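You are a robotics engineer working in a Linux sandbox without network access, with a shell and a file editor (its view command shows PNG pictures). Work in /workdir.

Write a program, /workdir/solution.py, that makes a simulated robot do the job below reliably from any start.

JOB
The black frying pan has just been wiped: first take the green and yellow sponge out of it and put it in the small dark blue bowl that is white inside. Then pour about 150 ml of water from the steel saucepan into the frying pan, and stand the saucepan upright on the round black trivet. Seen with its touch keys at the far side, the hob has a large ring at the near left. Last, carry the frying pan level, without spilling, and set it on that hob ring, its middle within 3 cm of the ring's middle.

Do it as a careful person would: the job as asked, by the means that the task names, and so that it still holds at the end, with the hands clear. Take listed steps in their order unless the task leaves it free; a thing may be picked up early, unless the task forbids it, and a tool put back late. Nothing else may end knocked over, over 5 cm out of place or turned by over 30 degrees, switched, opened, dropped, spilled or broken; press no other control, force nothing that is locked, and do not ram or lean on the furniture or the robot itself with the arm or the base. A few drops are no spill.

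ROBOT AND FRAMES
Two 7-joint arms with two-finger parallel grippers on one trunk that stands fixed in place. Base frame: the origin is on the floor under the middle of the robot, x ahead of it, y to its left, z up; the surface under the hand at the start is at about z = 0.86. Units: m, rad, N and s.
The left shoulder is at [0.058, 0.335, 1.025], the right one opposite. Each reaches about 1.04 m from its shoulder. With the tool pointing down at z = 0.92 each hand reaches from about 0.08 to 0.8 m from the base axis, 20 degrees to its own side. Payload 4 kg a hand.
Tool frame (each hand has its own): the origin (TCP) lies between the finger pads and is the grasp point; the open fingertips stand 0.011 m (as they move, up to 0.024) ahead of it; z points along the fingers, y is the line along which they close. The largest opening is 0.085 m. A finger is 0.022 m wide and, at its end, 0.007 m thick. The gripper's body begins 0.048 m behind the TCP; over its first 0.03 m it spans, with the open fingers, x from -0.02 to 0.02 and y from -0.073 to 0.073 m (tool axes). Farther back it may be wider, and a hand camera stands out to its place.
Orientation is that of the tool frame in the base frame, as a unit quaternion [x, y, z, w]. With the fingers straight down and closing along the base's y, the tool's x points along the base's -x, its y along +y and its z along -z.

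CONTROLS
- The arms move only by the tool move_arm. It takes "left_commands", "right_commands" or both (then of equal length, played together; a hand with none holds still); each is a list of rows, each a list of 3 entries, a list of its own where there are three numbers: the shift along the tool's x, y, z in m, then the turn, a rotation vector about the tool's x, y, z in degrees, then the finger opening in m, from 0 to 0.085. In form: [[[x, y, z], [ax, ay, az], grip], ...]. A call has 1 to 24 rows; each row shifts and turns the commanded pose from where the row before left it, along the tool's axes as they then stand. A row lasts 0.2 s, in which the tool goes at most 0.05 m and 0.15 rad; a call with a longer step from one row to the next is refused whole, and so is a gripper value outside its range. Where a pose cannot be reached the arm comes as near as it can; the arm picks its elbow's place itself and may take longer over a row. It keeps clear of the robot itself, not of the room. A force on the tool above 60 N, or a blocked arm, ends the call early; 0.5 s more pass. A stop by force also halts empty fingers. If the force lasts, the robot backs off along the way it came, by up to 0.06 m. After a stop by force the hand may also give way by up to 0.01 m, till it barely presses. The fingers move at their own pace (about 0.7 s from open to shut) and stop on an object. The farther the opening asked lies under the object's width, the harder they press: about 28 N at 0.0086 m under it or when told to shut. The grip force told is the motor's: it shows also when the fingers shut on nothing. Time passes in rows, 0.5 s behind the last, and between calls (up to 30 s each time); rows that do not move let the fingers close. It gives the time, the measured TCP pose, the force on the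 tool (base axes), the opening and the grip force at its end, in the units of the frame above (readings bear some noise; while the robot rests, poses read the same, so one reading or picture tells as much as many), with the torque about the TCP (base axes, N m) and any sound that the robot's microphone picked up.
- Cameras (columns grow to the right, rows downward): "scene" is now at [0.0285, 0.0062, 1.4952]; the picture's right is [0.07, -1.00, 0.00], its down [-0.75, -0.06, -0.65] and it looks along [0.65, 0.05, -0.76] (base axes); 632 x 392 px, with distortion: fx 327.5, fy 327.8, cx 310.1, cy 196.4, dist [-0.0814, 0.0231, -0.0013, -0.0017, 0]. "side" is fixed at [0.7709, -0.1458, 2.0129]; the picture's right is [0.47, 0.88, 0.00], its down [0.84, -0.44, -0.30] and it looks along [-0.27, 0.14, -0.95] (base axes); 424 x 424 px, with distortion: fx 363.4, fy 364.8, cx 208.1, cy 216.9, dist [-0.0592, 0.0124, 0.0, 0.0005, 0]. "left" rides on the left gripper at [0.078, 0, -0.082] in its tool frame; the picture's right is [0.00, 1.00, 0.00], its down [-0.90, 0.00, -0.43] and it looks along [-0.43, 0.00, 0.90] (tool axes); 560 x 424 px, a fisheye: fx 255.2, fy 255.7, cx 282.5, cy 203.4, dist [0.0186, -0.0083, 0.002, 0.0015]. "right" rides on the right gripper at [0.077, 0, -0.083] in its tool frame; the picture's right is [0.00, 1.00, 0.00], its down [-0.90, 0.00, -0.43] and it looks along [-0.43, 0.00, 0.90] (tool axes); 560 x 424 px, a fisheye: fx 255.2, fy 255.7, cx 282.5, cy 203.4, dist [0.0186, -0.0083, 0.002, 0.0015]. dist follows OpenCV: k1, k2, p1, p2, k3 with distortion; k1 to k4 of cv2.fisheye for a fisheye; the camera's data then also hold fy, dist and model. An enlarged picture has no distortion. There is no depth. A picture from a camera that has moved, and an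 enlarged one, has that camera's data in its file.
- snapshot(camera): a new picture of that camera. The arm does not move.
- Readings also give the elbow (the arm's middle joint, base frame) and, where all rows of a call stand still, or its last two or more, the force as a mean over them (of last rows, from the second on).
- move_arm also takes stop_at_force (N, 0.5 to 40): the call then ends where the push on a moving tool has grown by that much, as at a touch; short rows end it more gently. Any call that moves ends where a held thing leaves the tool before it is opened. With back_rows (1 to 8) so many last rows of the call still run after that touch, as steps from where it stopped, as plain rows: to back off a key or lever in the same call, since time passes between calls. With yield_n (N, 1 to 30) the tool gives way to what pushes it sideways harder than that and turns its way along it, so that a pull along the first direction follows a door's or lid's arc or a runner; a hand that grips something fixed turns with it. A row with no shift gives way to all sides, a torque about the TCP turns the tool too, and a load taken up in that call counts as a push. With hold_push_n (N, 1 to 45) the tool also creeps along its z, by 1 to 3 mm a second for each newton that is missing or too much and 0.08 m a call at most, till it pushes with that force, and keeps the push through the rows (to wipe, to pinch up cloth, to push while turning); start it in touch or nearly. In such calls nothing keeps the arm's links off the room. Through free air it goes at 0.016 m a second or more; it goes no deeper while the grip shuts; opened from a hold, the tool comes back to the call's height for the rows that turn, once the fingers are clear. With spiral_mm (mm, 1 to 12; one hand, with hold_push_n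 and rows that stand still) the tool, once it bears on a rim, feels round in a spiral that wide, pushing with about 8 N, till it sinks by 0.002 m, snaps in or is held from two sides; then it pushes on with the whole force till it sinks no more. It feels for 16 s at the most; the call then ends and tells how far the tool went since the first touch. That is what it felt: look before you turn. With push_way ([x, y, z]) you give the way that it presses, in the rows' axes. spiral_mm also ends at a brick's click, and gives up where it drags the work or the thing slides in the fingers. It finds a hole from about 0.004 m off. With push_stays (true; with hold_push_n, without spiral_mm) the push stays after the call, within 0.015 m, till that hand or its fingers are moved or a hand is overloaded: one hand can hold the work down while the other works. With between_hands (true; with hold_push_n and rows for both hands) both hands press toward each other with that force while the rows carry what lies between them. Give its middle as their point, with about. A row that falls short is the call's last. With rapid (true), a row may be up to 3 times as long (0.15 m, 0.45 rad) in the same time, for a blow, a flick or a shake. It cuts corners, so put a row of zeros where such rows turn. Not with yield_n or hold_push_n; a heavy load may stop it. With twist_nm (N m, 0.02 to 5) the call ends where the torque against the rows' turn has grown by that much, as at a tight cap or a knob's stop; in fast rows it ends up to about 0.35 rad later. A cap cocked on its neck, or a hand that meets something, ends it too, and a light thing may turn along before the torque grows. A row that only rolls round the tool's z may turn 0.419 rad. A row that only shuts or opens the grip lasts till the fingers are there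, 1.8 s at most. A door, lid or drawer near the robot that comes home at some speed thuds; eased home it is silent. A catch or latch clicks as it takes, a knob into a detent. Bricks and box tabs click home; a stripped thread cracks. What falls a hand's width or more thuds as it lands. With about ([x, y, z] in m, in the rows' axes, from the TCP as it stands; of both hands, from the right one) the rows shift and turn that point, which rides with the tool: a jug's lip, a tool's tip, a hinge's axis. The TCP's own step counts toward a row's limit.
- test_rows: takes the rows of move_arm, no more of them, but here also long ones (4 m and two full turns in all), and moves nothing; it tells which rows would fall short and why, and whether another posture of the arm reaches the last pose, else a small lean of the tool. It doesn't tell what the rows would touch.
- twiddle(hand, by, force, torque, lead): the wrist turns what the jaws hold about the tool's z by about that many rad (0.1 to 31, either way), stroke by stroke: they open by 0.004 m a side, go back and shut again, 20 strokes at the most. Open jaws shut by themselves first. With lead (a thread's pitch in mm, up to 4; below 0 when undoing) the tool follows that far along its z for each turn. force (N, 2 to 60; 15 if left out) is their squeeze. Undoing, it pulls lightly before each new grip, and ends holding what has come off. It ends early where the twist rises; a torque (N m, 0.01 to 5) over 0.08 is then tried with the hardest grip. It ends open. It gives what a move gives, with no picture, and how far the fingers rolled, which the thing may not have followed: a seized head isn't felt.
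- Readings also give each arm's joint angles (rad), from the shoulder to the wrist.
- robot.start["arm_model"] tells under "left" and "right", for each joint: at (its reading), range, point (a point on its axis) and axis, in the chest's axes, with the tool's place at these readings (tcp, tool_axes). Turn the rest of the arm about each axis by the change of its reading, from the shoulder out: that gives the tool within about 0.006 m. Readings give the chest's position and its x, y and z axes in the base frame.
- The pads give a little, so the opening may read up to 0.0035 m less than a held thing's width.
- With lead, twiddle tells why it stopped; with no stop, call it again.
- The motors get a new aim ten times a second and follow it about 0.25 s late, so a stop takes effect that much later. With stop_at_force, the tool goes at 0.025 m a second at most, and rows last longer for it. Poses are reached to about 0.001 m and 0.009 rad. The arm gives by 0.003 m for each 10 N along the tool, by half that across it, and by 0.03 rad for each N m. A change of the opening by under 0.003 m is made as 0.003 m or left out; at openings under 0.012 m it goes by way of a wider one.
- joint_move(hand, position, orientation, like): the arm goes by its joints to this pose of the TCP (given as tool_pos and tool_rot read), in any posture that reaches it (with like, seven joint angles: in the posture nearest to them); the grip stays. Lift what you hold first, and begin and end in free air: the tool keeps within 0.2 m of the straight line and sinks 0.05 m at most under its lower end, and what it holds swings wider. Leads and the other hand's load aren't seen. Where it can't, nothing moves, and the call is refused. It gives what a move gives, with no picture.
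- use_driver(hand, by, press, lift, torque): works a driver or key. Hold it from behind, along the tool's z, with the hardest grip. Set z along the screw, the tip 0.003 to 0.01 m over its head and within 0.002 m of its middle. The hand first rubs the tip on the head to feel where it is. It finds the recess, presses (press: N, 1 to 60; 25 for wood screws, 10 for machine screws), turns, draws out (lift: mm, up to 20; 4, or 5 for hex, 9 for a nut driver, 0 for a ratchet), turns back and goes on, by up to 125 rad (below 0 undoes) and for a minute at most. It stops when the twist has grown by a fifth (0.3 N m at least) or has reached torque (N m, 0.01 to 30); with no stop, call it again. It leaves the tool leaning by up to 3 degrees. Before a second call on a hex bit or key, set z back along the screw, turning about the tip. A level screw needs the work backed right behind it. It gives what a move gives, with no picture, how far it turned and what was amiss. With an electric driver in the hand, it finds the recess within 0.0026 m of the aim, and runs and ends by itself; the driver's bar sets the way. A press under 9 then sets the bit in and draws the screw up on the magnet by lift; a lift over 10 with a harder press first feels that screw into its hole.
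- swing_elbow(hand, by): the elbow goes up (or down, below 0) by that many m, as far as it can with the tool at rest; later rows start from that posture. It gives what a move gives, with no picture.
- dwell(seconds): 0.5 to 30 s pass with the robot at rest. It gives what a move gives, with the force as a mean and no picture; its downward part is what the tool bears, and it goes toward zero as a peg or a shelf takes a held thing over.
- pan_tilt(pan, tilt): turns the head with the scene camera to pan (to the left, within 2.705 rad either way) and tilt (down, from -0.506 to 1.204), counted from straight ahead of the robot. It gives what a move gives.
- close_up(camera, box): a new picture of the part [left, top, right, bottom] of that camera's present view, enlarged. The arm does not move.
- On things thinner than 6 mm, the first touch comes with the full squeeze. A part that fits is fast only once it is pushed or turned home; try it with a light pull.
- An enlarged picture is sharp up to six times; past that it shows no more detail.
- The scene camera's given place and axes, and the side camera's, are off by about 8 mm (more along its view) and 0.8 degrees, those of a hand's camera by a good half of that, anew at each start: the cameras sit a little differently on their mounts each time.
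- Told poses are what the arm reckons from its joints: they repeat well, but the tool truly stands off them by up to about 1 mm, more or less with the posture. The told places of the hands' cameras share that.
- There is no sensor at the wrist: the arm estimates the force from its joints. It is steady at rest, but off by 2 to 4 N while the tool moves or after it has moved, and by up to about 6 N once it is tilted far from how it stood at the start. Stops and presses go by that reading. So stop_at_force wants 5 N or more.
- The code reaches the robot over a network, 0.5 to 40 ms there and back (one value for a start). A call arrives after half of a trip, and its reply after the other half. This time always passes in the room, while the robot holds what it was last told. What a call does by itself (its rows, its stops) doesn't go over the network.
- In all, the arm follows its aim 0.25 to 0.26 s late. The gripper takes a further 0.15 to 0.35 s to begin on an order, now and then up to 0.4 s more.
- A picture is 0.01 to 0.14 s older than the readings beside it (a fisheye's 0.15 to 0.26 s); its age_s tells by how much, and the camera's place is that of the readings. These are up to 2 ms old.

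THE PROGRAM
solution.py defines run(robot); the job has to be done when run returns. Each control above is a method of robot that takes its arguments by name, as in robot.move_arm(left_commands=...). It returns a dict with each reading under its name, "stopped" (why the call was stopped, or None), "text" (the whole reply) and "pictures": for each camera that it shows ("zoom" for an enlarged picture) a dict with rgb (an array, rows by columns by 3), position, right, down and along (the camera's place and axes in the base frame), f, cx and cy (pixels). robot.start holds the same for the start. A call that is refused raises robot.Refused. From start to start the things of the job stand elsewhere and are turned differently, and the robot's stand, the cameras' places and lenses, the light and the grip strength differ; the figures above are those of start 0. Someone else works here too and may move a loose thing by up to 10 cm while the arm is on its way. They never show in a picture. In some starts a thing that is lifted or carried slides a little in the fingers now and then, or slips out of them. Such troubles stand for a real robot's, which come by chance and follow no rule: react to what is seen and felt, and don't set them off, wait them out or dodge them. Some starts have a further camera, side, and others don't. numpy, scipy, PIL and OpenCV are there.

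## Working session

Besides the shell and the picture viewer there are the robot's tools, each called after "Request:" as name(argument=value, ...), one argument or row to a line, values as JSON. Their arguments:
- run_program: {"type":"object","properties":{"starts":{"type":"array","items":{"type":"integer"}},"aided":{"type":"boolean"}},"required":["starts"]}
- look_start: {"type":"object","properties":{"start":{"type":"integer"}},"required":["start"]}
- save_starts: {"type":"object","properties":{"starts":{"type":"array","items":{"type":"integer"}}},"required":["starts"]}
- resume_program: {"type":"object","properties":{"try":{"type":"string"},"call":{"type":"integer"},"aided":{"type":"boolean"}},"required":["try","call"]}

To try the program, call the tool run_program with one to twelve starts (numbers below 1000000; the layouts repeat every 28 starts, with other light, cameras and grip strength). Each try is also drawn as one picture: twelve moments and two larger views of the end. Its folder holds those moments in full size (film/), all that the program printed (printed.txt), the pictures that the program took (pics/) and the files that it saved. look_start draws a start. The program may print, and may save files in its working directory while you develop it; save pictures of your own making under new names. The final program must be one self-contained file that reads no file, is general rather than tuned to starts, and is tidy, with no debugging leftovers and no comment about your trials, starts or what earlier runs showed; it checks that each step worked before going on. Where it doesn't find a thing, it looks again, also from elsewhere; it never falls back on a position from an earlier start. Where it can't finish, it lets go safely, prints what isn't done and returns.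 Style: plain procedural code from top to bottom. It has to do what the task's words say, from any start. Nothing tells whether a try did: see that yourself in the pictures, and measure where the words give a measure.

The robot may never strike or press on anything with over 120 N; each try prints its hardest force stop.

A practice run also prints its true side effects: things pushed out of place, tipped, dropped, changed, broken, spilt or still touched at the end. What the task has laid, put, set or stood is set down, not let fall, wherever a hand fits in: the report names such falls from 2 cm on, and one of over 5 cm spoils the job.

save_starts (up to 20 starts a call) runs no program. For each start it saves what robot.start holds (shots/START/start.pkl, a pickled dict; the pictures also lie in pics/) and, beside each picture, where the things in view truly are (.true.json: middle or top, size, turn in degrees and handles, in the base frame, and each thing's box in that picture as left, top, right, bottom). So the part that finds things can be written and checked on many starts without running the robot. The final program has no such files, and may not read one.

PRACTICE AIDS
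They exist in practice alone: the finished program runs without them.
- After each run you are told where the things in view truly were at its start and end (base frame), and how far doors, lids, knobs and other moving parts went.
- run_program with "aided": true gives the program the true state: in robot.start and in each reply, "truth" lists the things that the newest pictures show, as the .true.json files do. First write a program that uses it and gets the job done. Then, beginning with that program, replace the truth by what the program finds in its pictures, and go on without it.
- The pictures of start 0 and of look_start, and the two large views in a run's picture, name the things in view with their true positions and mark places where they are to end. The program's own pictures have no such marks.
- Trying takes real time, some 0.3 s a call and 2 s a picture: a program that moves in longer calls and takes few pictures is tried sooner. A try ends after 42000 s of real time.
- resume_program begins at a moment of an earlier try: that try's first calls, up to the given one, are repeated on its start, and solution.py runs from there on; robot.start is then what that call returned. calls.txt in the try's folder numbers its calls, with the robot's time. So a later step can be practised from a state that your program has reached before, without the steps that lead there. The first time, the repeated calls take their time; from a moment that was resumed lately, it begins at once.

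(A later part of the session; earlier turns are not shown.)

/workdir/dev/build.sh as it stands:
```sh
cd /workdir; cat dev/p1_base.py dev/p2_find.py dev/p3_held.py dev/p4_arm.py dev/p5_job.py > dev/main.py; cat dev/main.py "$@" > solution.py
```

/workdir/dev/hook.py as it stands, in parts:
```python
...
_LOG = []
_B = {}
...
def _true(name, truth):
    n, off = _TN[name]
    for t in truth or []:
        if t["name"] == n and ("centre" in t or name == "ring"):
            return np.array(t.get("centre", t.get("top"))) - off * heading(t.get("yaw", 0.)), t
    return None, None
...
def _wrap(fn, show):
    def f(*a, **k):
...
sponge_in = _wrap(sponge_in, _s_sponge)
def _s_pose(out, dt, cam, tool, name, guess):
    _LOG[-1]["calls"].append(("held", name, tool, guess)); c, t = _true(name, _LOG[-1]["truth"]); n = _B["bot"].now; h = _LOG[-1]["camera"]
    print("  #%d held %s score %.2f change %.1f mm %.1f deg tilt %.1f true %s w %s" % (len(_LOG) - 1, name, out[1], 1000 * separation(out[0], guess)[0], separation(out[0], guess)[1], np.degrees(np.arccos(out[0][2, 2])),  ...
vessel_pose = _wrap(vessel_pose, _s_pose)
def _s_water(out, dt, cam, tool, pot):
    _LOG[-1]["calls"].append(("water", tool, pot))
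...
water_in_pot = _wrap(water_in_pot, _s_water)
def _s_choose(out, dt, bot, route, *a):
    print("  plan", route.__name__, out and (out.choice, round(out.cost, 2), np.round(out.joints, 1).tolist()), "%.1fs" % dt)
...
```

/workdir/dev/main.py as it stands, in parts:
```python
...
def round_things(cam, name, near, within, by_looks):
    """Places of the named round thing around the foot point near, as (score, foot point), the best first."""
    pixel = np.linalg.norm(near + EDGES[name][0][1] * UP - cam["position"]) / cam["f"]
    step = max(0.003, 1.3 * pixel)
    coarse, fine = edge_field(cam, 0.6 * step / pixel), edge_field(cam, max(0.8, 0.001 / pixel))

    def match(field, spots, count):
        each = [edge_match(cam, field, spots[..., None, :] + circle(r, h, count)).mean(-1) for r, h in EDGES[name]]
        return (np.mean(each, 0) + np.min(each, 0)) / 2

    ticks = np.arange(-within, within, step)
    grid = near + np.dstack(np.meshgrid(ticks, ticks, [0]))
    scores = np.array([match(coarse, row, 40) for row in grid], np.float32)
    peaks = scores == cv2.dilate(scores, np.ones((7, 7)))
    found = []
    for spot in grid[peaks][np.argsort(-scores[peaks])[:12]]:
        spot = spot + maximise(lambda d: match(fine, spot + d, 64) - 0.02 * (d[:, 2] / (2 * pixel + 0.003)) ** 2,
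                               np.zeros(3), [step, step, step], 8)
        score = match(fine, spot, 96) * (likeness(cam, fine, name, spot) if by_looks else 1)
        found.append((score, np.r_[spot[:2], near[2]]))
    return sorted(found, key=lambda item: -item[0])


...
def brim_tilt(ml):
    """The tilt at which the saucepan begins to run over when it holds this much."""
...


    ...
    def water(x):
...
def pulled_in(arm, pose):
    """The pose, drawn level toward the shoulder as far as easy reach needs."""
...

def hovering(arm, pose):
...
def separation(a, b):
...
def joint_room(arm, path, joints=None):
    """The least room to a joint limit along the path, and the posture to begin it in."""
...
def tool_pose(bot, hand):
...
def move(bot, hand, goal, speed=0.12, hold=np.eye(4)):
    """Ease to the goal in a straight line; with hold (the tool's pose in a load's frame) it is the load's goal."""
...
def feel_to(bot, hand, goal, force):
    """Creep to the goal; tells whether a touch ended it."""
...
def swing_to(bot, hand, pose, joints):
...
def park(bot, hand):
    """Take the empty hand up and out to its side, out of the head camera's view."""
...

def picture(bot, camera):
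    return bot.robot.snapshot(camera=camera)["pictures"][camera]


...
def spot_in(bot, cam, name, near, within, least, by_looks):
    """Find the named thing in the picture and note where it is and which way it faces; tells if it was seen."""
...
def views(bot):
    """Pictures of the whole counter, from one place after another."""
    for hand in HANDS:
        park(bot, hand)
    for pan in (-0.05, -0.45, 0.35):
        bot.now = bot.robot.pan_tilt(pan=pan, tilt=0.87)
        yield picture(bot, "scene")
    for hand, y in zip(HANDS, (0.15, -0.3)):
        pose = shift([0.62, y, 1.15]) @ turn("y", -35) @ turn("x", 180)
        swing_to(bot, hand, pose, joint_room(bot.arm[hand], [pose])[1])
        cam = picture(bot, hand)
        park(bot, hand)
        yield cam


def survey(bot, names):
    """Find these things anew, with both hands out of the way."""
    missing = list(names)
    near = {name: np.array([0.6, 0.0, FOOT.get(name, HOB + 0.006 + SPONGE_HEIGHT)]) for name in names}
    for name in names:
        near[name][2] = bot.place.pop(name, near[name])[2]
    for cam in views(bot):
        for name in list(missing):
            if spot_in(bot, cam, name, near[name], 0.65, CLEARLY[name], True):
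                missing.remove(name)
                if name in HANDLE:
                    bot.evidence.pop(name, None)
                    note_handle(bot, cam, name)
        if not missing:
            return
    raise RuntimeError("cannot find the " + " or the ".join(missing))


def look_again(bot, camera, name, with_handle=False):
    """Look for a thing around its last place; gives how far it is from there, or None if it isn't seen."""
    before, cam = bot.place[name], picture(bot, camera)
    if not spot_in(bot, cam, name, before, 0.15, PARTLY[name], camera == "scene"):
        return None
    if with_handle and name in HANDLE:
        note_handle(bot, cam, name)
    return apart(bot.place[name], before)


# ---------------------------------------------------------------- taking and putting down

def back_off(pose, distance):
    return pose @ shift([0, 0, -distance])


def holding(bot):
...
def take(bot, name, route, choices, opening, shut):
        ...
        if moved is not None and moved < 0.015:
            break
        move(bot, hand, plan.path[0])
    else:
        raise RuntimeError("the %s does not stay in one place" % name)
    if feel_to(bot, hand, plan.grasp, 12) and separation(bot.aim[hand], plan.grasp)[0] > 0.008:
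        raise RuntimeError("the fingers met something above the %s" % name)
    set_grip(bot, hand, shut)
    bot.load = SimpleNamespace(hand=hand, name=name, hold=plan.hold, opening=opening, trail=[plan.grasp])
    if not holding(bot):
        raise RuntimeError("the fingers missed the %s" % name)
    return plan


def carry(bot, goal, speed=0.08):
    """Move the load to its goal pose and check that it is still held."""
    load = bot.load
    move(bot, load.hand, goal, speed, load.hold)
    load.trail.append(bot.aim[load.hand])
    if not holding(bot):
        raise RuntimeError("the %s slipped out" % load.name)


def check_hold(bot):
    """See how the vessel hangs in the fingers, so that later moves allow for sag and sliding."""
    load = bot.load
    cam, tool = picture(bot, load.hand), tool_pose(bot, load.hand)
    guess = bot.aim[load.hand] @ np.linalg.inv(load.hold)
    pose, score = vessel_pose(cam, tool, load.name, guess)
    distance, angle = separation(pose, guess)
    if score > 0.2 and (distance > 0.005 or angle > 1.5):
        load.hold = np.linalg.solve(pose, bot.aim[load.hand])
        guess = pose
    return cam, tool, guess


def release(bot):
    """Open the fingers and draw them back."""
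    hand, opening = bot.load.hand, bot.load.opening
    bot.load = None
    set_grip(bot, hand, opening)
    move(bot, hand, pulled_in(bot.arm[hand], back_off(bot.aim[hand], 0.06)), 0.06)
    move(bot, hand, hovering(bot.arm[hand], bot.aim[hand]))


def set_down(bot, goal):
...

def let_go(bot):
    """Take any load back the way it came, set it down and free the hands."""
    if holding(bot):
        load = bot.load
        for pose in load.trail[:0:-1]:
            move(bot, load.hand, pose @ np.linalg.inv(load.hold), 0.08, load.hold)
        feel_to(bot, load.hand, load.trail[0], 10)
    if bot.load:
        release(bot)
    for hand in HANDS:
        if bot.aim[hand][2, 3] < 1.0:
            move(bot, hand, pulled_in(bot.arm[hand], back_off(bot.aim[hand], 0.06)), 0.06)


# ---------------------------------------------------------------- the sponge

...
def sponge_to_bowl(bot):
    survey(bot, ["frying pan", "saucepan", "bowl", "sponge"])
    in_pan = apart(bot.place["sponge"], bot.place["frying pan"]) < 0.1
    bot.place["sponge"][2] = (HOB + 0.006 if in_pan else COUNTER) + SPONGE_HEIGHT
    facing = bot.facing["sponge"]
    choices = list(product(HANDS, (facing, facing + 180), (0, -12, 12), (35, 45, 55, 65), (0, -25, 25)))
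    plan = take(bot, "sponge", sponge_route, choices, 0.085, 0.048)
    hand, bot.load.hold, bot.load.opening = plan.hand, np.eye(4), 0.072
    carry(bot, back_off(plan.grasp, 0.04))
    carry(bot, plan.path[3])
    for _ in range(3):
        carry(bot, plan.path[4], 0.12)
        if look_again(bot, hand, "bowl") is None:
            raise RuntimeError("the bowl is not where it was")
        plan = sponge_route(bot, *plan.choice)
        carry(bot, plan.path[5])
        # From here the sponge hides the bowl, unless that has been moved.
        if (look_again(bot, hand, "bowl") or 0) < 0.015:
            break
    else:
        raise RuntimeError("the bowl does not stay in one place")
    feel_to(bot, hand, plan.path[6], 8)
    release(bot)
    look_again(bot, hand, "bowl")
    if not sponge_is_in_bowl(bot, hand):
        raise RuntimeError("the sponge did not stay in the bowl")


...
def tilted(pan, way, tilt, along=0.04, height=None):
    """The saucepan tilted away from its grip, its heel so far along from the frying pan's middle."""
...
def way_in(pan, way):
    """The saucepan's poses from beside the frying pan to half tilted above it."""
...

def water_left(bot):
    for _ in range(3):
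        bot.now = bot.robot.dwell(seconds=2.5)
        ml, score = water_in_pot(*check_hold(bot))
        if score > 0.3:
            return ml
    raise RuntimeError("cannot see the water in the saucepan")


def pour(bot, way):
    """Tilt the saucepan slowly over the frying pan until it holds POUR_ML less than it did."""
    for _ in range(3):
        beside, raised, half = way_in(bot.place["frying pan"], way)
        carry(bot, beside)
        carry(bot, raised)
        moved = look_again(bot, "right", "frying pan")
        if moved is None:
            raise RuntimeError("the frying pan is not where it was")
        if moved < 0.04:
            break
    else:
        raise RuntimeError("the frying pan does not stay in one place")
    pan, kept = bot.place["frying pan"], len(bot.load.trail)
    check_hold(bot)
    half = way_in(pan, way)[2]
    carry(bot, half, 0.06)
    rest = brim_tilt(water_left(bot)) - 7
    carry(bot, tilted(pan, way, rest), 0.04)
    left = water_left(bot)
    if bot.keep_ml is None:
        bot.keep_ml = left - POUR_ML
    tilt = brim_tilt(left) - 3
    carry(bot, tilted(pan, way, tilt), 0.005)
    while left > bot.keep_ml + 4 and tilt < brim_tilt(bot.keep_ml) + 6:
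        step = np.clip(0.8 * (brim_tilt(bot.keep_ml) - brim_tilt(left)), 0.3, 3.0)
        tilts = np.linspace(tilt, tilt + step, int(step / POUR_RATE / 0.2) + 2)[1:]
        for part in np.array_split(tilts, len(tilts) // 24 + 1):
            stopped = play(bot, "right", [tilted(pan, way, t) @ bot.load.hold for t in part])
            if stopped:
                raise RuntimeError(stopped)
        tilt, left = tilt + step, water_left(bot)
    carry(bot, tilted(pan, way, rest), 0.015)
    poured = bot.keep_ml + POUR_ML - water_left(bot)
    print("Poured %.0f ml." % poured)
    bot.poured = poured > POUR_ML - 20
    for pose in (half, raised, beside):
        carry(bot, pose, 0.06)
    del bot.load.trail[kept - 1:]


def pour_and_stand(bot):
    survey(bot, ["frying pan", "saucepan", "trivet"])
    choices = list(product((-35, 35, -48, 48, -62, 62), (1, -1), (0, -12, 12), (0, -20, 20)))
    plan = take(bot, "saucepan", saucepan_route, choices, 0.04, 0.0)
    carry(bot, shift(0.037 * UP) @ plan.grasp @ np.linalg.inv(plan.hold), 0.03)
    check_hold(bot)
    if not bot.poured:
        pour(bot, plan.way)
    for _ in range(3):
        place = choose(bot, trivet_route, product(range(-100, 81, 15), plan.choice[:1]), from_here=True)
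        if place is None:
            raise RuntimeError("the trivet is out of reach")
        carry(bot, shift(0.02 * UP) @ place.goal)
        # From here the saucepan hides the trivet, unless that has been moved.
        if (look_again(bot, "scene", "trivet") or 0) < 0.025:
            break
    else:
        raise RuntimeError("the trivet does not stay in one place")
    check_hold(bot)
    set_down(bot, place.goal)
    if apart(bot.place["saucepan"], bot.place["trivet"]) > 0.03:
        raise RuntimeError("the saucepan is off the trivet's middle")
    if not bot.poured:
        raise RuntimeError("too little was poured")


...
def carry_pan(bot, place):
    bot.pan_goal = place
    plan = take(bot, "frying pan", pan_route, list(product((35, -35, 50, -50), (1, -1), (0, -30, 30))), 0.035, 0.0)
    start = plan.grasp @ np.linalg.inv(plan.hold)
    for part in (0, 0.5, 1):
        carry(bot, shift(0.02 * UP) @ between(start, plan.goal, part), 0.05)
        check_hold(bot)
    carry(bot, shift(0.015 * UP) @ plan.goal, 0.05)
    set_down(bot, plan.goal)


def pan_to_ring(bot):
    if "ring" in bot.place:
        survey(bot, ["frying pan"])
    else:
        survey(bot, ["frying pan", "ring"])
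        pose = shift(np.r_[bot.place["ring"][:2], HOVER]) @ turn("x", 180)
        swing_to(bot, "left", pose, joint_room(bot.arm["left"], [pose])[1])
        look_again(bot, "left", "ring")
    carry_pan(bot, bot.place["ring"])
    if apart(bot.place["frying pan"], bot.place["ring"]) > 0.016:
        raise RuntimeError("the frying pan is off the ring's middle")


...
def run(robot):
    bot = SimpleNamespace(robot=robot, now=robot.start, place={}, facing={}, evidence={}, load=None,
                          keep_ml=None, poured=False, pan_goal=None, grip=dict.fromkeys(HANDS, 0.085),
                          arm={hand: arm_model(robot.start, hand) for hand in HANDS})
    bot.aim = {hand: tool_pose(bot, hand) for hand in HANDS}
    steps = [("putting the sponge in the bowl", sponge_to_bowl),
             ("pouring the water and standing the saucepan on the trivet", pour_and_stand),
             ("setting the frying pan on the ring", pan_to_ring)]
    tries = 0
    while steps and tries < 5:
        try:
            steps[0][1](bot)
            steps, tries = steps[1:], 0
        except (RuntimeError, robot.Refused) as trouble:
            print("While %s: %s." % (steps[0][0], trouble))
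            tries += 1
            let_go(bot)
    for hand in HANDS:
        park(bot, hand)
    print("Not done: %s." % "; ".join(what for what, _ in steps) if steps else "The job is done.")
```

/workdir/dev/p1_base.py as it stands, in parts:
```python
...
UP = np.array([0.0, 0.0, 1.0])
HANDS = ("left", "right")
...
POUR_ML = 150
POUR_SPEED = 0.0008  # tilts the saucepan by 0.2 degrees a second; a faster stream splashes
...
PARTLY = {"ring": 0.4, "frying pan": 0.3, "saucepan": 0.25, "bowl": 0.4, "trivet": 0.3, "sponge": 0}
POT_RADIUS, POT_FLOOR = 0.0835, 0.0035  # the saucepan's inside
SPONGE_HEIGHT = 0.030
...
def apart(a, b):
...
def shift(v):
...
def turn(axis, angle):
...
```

```bash
cd /workdir; python3 - <<'E'
p='/workdir/dev/p5_job.py'; s=open(p).read()
def sub(a,b,new):
    global s
    i=s.index(a); j=s.index(b,i); s=s[:i]+new+s[j:]
sub('# ---------------------------------------------------------------- taking','def back_off','''def look_down(bot, hand, name):
    """Bring the empty hand over a thing to see more exactly where it is."""
    arm = bot.arm[hand]
    pose = hovering(arm, shift(bot.place[name]) @ turn("x", 180))
    swing_to(bot, hand, pose, joint_room(arm, [pose])[1])
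    if look_again(bot, hand, name) is None:
        raise RuntimeError("the %s is not where it was" % name)


# ---------------------------------------------------------------- taking and putting down

''')
s=s.replace('''    bot.load = SimpleNamespace(hand=hand, name=name, hold=plan.hold, opening=opening, trail=[plan.grasp])
''','''    bot.load = SimpleNamespace(hand=hand, name=name, hold=plan.hold, first_hold=plan.hold, opening=opening,
                               trail=[plan.grasp @ np.linalg.inv(plan.hold)])
''')
sub('def carry(','def release','''def carry(bot, goal, speed=0.08):
    """Move the load to its goal pose and check that it is still held."""
    load = bot.load
    load.trail.append(goal)
    move(bot, load.hand, goal, speed, load.hold)
    if not holding(bot):
        raise RuntimeError("the %s slipped out" % load.name)


def check_hold(bot, wait=0.5):
    """See how the vessel hangs in the fingers, so that later moves allow for sag and sliding; gives its water."""
    load, aim = bot.load, bot.aim[bot.load.hand]
    for seconds in (wait, 2, 2):
        bot.now = bot.robot.dwell(seconds=seconds)
        cam, tool = picture(bot, load.hand), tool_pose(bot, load.hand)
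        pose, score, ml = fit_held(cam, tool, load.name, aim @ np.linalg.inv(load.hold))
        if score > HELD_CLEARLY[load.name]:
            break
    else:
        raise RuntimeError("cannot make out the %s in the fingers" % load.name)
    hold = np.linalg.solve(pose, aim)
    distance, angle = separation(hold, load.hold)
    if distance > 0.005 or angle > 1.5:
        load.hold = hold
    distance, angle = separation(hold, load.first_hold)
    if distance > 0.018 or angle > 20:
        raise RuntimeError("the %s has slid too far in the fingers" % load.name)
    return ml


''')
sub('def let_go','# ---------------------------------------------------------------- the sponge','''def take_back(bot):
    """Carry the load back the way it came."""
    if holding(bot):
        for pose in bot.load.trail[-2:0:-1]:
            move(bot, bot.load.hand, pose, 0.06, bot.load.hold)


def lower_load(bot):
    """Lower the load, upright, until something bears it."""
    if holding(bot):
        hand, rest = bot.load.hand, bot.load.trail[0] @ bot.load.hold
        rest[:2, 3] = bot.aim[hand][:2, 3]
        if apart(bot.aim[hand][:3, 3], (bot.load.trail[0] @ bot.load.hold)[:3, 3]) > 0.05:
            rest[:3, :3] = bot.aim[hand][:3, :3]
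        feel_to(bot, hand, shift(-0.012 * UP) @ rest, 10)


def free_hands(bot):
    if bot.load:
        release(bot)
    for hand in HANDS:
        if bot.aim[hand][2, 3] < 1.0:
            move(bot, hand, pulled_in(bot.arm[hand], back_off(bot.aim[hand], 0.06)), 0.06)


def attempt(bot, what, action):
    """Do the action; if it goes wrong, say why and give False."""
    try:
        action(bot)
    except (RuntimeError, bot.robot.Refused) as trouble:
        print("While %s: %s." % (what, trouble))
        return False
    return True


''')
sub('    hand, bot.load.hold, bot.load.opening = plan.hand','    for _ in range(3):','''    hand, bot.load.hold, bot.load.trail, bot.load.opening = plan.hand, np.eye(4), [plan.grasp], 0.072
    carry(bot, back_off(plan.grasp, 0.04))
    carry(bot, plan.path[3])
''')
sub('def water_left','def pour(','')
sub('    pan, kept = bot.place["frying pan"], len','def pour_and_stand','''    pan, kept = bot.place["frying pan"], len(bot.load.trail)
    check_hold(bot)
    half = way_in(pan, way)[2]
    carry(bot, half, 0.06)
    rest = brim_tilt(check_hold(bot, 2)) - 7
    carry(bot, tilted(pan, way, rest), 0.04)
    left = check_hold(bot, 4)
    if bot.keep_ml is None:
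        bot.keep_ml = left - POUR_ML
    tilt = brim_tilt(left) - 3
    carry(bot, tilted(pan, way, tilt), 0.005)
    while left > bot.keep_ml + 4 and tilt < brim_tilt(bot.keep_ml) + 6:
        tilt += np.clip(0.8 * (brim_tilt(bot.keep_ml) - brim_tilt(left)), 0.3, 3.0)
        bot.load.trail.pop()
        carry(bot, tilted(pan, way, tilt), POUR_SPEED)
        left = check_hold(bot, 2.5)
    carry(bot, tilted(pan, way, rest), 0.015)
    poured = bot.keep_ml + POUR_ML - check_hold(bot, 3)
    print("Poured %.0f ml." % poured)
    bot.poured = poured > POUR_ML - 20
    del bot.load.trail[kept:]
    carry(bot, half, 0.06)
    carry(bot, raised, 0.06)
    carry(bot, beside, 0.06)
    del bot.load.trail[kept - 1:]


''')
s=s.replace('''    survey(bot, ["frying pan", "saucepan", "trivet"])
''','''    survey(bot, ["frying pan", "saucepan", "trivet"])
    look_down(bot, "right", "trivet")
''')
s=s.replace('''carry(bot, shift(0.037 * UP) @ plan.grasp @ np.linalg.inv(plan.hold), 0.03)''','''carry(bot, shift(0.037 * UP) @ bot.load.trail[0], 0.03)''')
s=s.replace('''        if (look_again(bot, "scene", "trivet") or 0) < 0.025:
            break''','''        picture(bot, "scene")
        if (look_again(bot, "right", "trivet") or 0) < 0.025:
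            break''')
sub('''        pose = shift(np.r_[bot.place["ring"]''','    carry_pan(bot, bot.place["ring"])','''        look_down(bot, "left", "ring")
''')
s=s.replace('''    start = plan.grasp @ np.linalg.inv(plan.hold)
''','''    start = bot.load.trail[0]
''')
sub('    tries = 0\n','    print("Not done','''    tries = 0
    while steps and tries < 5:
        if attempt(bot, *steps[0]):
            steps, tries = steps[1:], 0
        else:
            tries += 1
            for action in (take_back, lower_load, free_hands):
                attempt(bot, "letting go", action)
    attempt(bot, "clearing the hands", park_both)
''')
s=s.replace('''    for hand in HANDS:
        park(bot, hand)
    for pan in''','''    park_both(bot)
    for pan in''')
open(p,'w').write(s)
p='/workdir/dev/p4_arm.py'; s=open(p).read()
s=s.replace('''def picture(''','''def park_both(bot):
    for hand in HANDS:
        park(bot, hand)


def picture(''')
open(p,'w').write(s)
p='/workdir/dev/p1_base.py'; s=open(p).read()
s=s.replace('''POT_RADIUS, POT''','''HELD_CLEARLY = {"frying pan": 0.2, "saucepan": 0.32}
POT_RADIUS, POT''')
open(p,'w').write(s)
p='/workdir/dev/p2_find.py'; s=open(p).read()
s=s.replace('''    peaks = scores == cv2.dilate(scores, np.ones((7, 7)))
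''','''    peaks = (scores == cv2.dilate(scores, np.ones((7, 7)))) & (np.linalg.norm(grid - near, axis=-1) < within)
''')
open(p,'w').write(s)
p='/workdir/dev/p5_job.py'; s=open(p).read()
s=s.replace('spot_in(bot, cam, name, near[name], 0.65,','spot_in(bot, cam, name, near[name], 0.7,').replace('before, 0.15, PARTLY','before, 0.14, PARTLY')
open(p,'w').write(s)
p='/workdir/dev/hook.py'; s=open(p).read()
sub('def _s_pose','def _s_choose','''def _s_pose(out, dt, cam, tool, name, guess):
    _LOG[-1]["calls"].append(("held", name, tool, guess, _B["bot"].load.first_hold)); c, t = _true(name, _LOG[-1]["truth"]); n = _B["bot"].now; h = _LOG[-1]["camera"]
    print("  #%d t %.0f held %s score %.2f change %.1f mm %.1f deg z %.0f tilt %.1f true %s foot %s w %s fz %s ml %.0f brim %.1f" % (len(_LOG) - 1, n["time_s"], name, out[1], 1000 * separation(out[0], guess)[0], separation(out[0], guess)[1], 1000 * np.linalg.solve(out[0], tool[:, 3])[2], np.degrees(np.arccos(out[0][2, 2])), t and t["tilt"], t and t["foot_top_z"][0], n[h + "_width"], n[h + "_wrist_force"][2], out[2], brim_tilt(out[2])))
fit_held = _wrap(fit_held, _s_pose)
''')
open(p,'w').write(s)
E
sh dev/build.sh dev/hook.py; python3 - <<'E'
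import pickle
L=pickle.load(open('/workdir/runs/015_start32/log.pkl','rb'))
print([t for t in L[7]['truth'] if 'triv' in t['name']]); print([t['name'] for t in L[7]['truth']])
E
python3 -m pyflakes dev/main.py
```

```text
[{'name': 'trivet', 'top': [0.254, -0.3, 0.878], 'size': [0.122, 0.122], 'yaw': 177.0}]
['sponge', 'navy flowered bowl', 'saucepan', 'frying pan', 'trivet', 'hob back right ring', 'meat pie', 'pastry brush', 'meat pie', 'flour bag']
python3.13: No module named pyflakes
```

```bash
cd /workdir; sed -i 's/("centre" in t or name == "ring")/("centre" in t or name in ("ring", "trivet"))/' dev/hook.py; sh dev/build.sh dev/hook.py
```

```text
(no output)
```

Request:
run_program(
  starts=[29,32],
  aided=true,
)

```text
start 29: the program ran to its end; ended at 347 s after 143 calls; force stops 0; side effects: spilled 152 ml or g; sponge was dropped, not set down; something was spilt; sponge was let fall 6 cm into its place; picture: runs/016_start29/film.png
truly, at the start (base frame, m): sponge middle [0.596, 0.075, 0.886]; navy flowered bowl middle [0.952, -0.038, 0.89], turned -144.0 degrees; saucepan middle [0.77, -0.329, 0.909], turned 18.0 degrees; frying pan middle [0.621, 0.145, 0.903], turned 70.0 degrees; trivet top [0.326, -0.199, 0.878], turned 13.0 degrees; hob back right ring top [0.398, 0.37, 0.866], turned 90.0 degrees; trivet middle [0.326, -0.199, 0.869], turned 13.0 degrees; meat pie middle [0.448, -0.472, 0.881], turned 90.0 degrees; hob plus key middle [0.764, 0.172, 0.866], slid to -0.0 (shut 0.0, open 0.002); hob minus key middle [0.764, 0.132, 0.866], slid to -0.0 (shut 0.0, open 0.002); hob one zone key middle [0.764, 0.232, 0.866], slid to -0.0 (shut 0.0, open 0.002)
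truly, at the end (base frame, m): sponge middle [0.966, -0.04, 0.913]; navy flowered bowl middle [0.957, -0.037, 0.89], turned -135.0 degrees; saucepan middle [0.38, -0.237, 0.927], turned -23.0 degrees; frying pan middle [0.416, 0.442, 0.903], turned 79.0 degrees; trivet top [0.326, -0.199, 0.878], turned 13.0 degrees; hob back right ring top [0.398, 0.37, 0.866], turned 90.0 degrees; meat pie middle [0.447, -0.692, 0.881], turned 90.0 degrees; pastry brush middle [0.28, -0.617, 0.869], turned 90.0 degrees; flour bag middle [0.527, -0.921, 0.946], turned 134.0 degrees; meat pie middle [0.448, -0.472, 0.881], turned 90.0 degrees; dough ball middle [0.488, -1.033, 0.884]
truly, parts that move: hob plus key slides from 0 (shut) to 2 (open) mm: -0 at the start, -0 to -0 on the way, -0 at the end; hob minus key slides from 0 (shut) to 2 (open) mm: -0 at the start, -0 to -0 on the way, -0 at the end; hob one zone key slides from 0 (shut) to 2 (open) mm: -0 at the start, -0 to -0 on the way, -0 at the end; hob two zone key slides from 0 (shut) to 2 (open) mm: -0 at the start, -0 to -0 on the way, -0 at the end; hob four zone key slides from 0 (shut) to 2 (open) mm: -0 at the start, -0 to -0 on the way, -0 at the end; hob power key slides from 0 (shut) to 2 (open) mm: -0 at the start, -0 to -0 on the way, -0 at the end; hob three zone key slides from 0 (shut) to 2 (open) mm: -0 at the start, -0 to -0 on the way, -0 at the end
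Poured 152 ml.
While setting the frying pan on the ring: the frying pan has slid too far in the fingers.
The job is done.

start 32: the program ran to its end; ended at 414 s after 158 calls; force stops 0; side effects: spilled 151 ml or g; something was spilt; picture: runs/016_start32/film.png
truly, at the start (base frame, m): sponge middle [0.546, -0.025, 0.886]; navy flowered bowl middle [0.797, -0.381, 0.89], turned -135.0 degrees; saucepan middle [0.54, -0.403, 0.909], turned -90.0 degrees; frying pan middle [0.571, 0.045, 0.903], turned 70.0 degrees; trivet top [0.254, -0.3, 0.878], turned 177.0 degrees; hob back right ring top [0.348, 0.27, 0.866], turned 90.0 degrees; trivet middle [0.254, -0.3, 0.869], turned 177.0 degrees; meat pie middle [0.398, -0.572, 0.881], turned 90.0 degrees
truly, at the end (base frame, m): sponge middle [0.811, -0.381, 0.915]; navy flowered bowl middle [0.797, -0.381, 0.89], turned -135.0 degrees; saucepan middle [0.513, -0.317, 0.909], turned -74.0 degrees; frying pan middle [0.705, 0.138, 0.903], turned 73.0 degrees; trivet top [0.254, -0.3, 0.878], turned 177.0 degrees; hob back right ring top [0.348, 0.27, 0.866], turned 90.0 degrees; meat pie middle [0.397, -0.792, 0.881], turned 90.0 degrees; pastry brush middle [0.23, -0.717, 0.869], turned 90.0 degrees; meat pie middle [0.398, -0.572, 0.881], turned 90.0 degrees; flour bag middle [0.477, -1.021, 0.946], turned 134.0 degrees
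truly, parts that move: hob minus key slides from 0 (shut) to 2 (open) mm: -0 at the start, -0 to 1.5 on the way, 1.5 at the end; hob one zone key slides from 0 (shut) to 2 (open) mm: -0 at the start, -0 to 1.5 on the way, 1.5 at the end; hob two zone key slides from 0 (shut) to 2 (open) mm: -0 at the start, -0 to -0 on the way, -0 at the end; hob three zone key slides from 0 (shut) to 2 (open) mm: -0 at the start, -0 to -0 on the way, -0 at the end; hob four zone key slides from 0 (shut) to 2 (open) mm: -0 at the start, -0 to -0 on the way, -0 at the end; hob power key slides from 0 (shut) to 2 (open) mm: -0 at the start, -0 to 1.5 on the way, 1.5 at the end; hob plus key slides from 0 (shut) to 2 (open) mm: -0 at the start, -0 to 1.5 on the way, 1.5 at the end
While pouring the water and standing the saucepan on the trivet: the arm fell short.
While letting go: stopped in row 7 (right hand): the held thing left the tool; the commanded pose is now the measured one.
While pouring the water and standing the saucepan on the trivet: the saucepan has slid too far in the fingers.
While pouring the water and standing the saucepan on the trivet: the saucepan has slid too far in the fingers.
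While pouring the water and standing the saucepan on the trivet: cannot make out the saucepan in the fingers.
While pouring the water and standing the saucepan on the trivet: the saucepan is out of reach.
Not done: pouring the water and standing the saucepan on the trivet; setting the frying pan on the ring.
```

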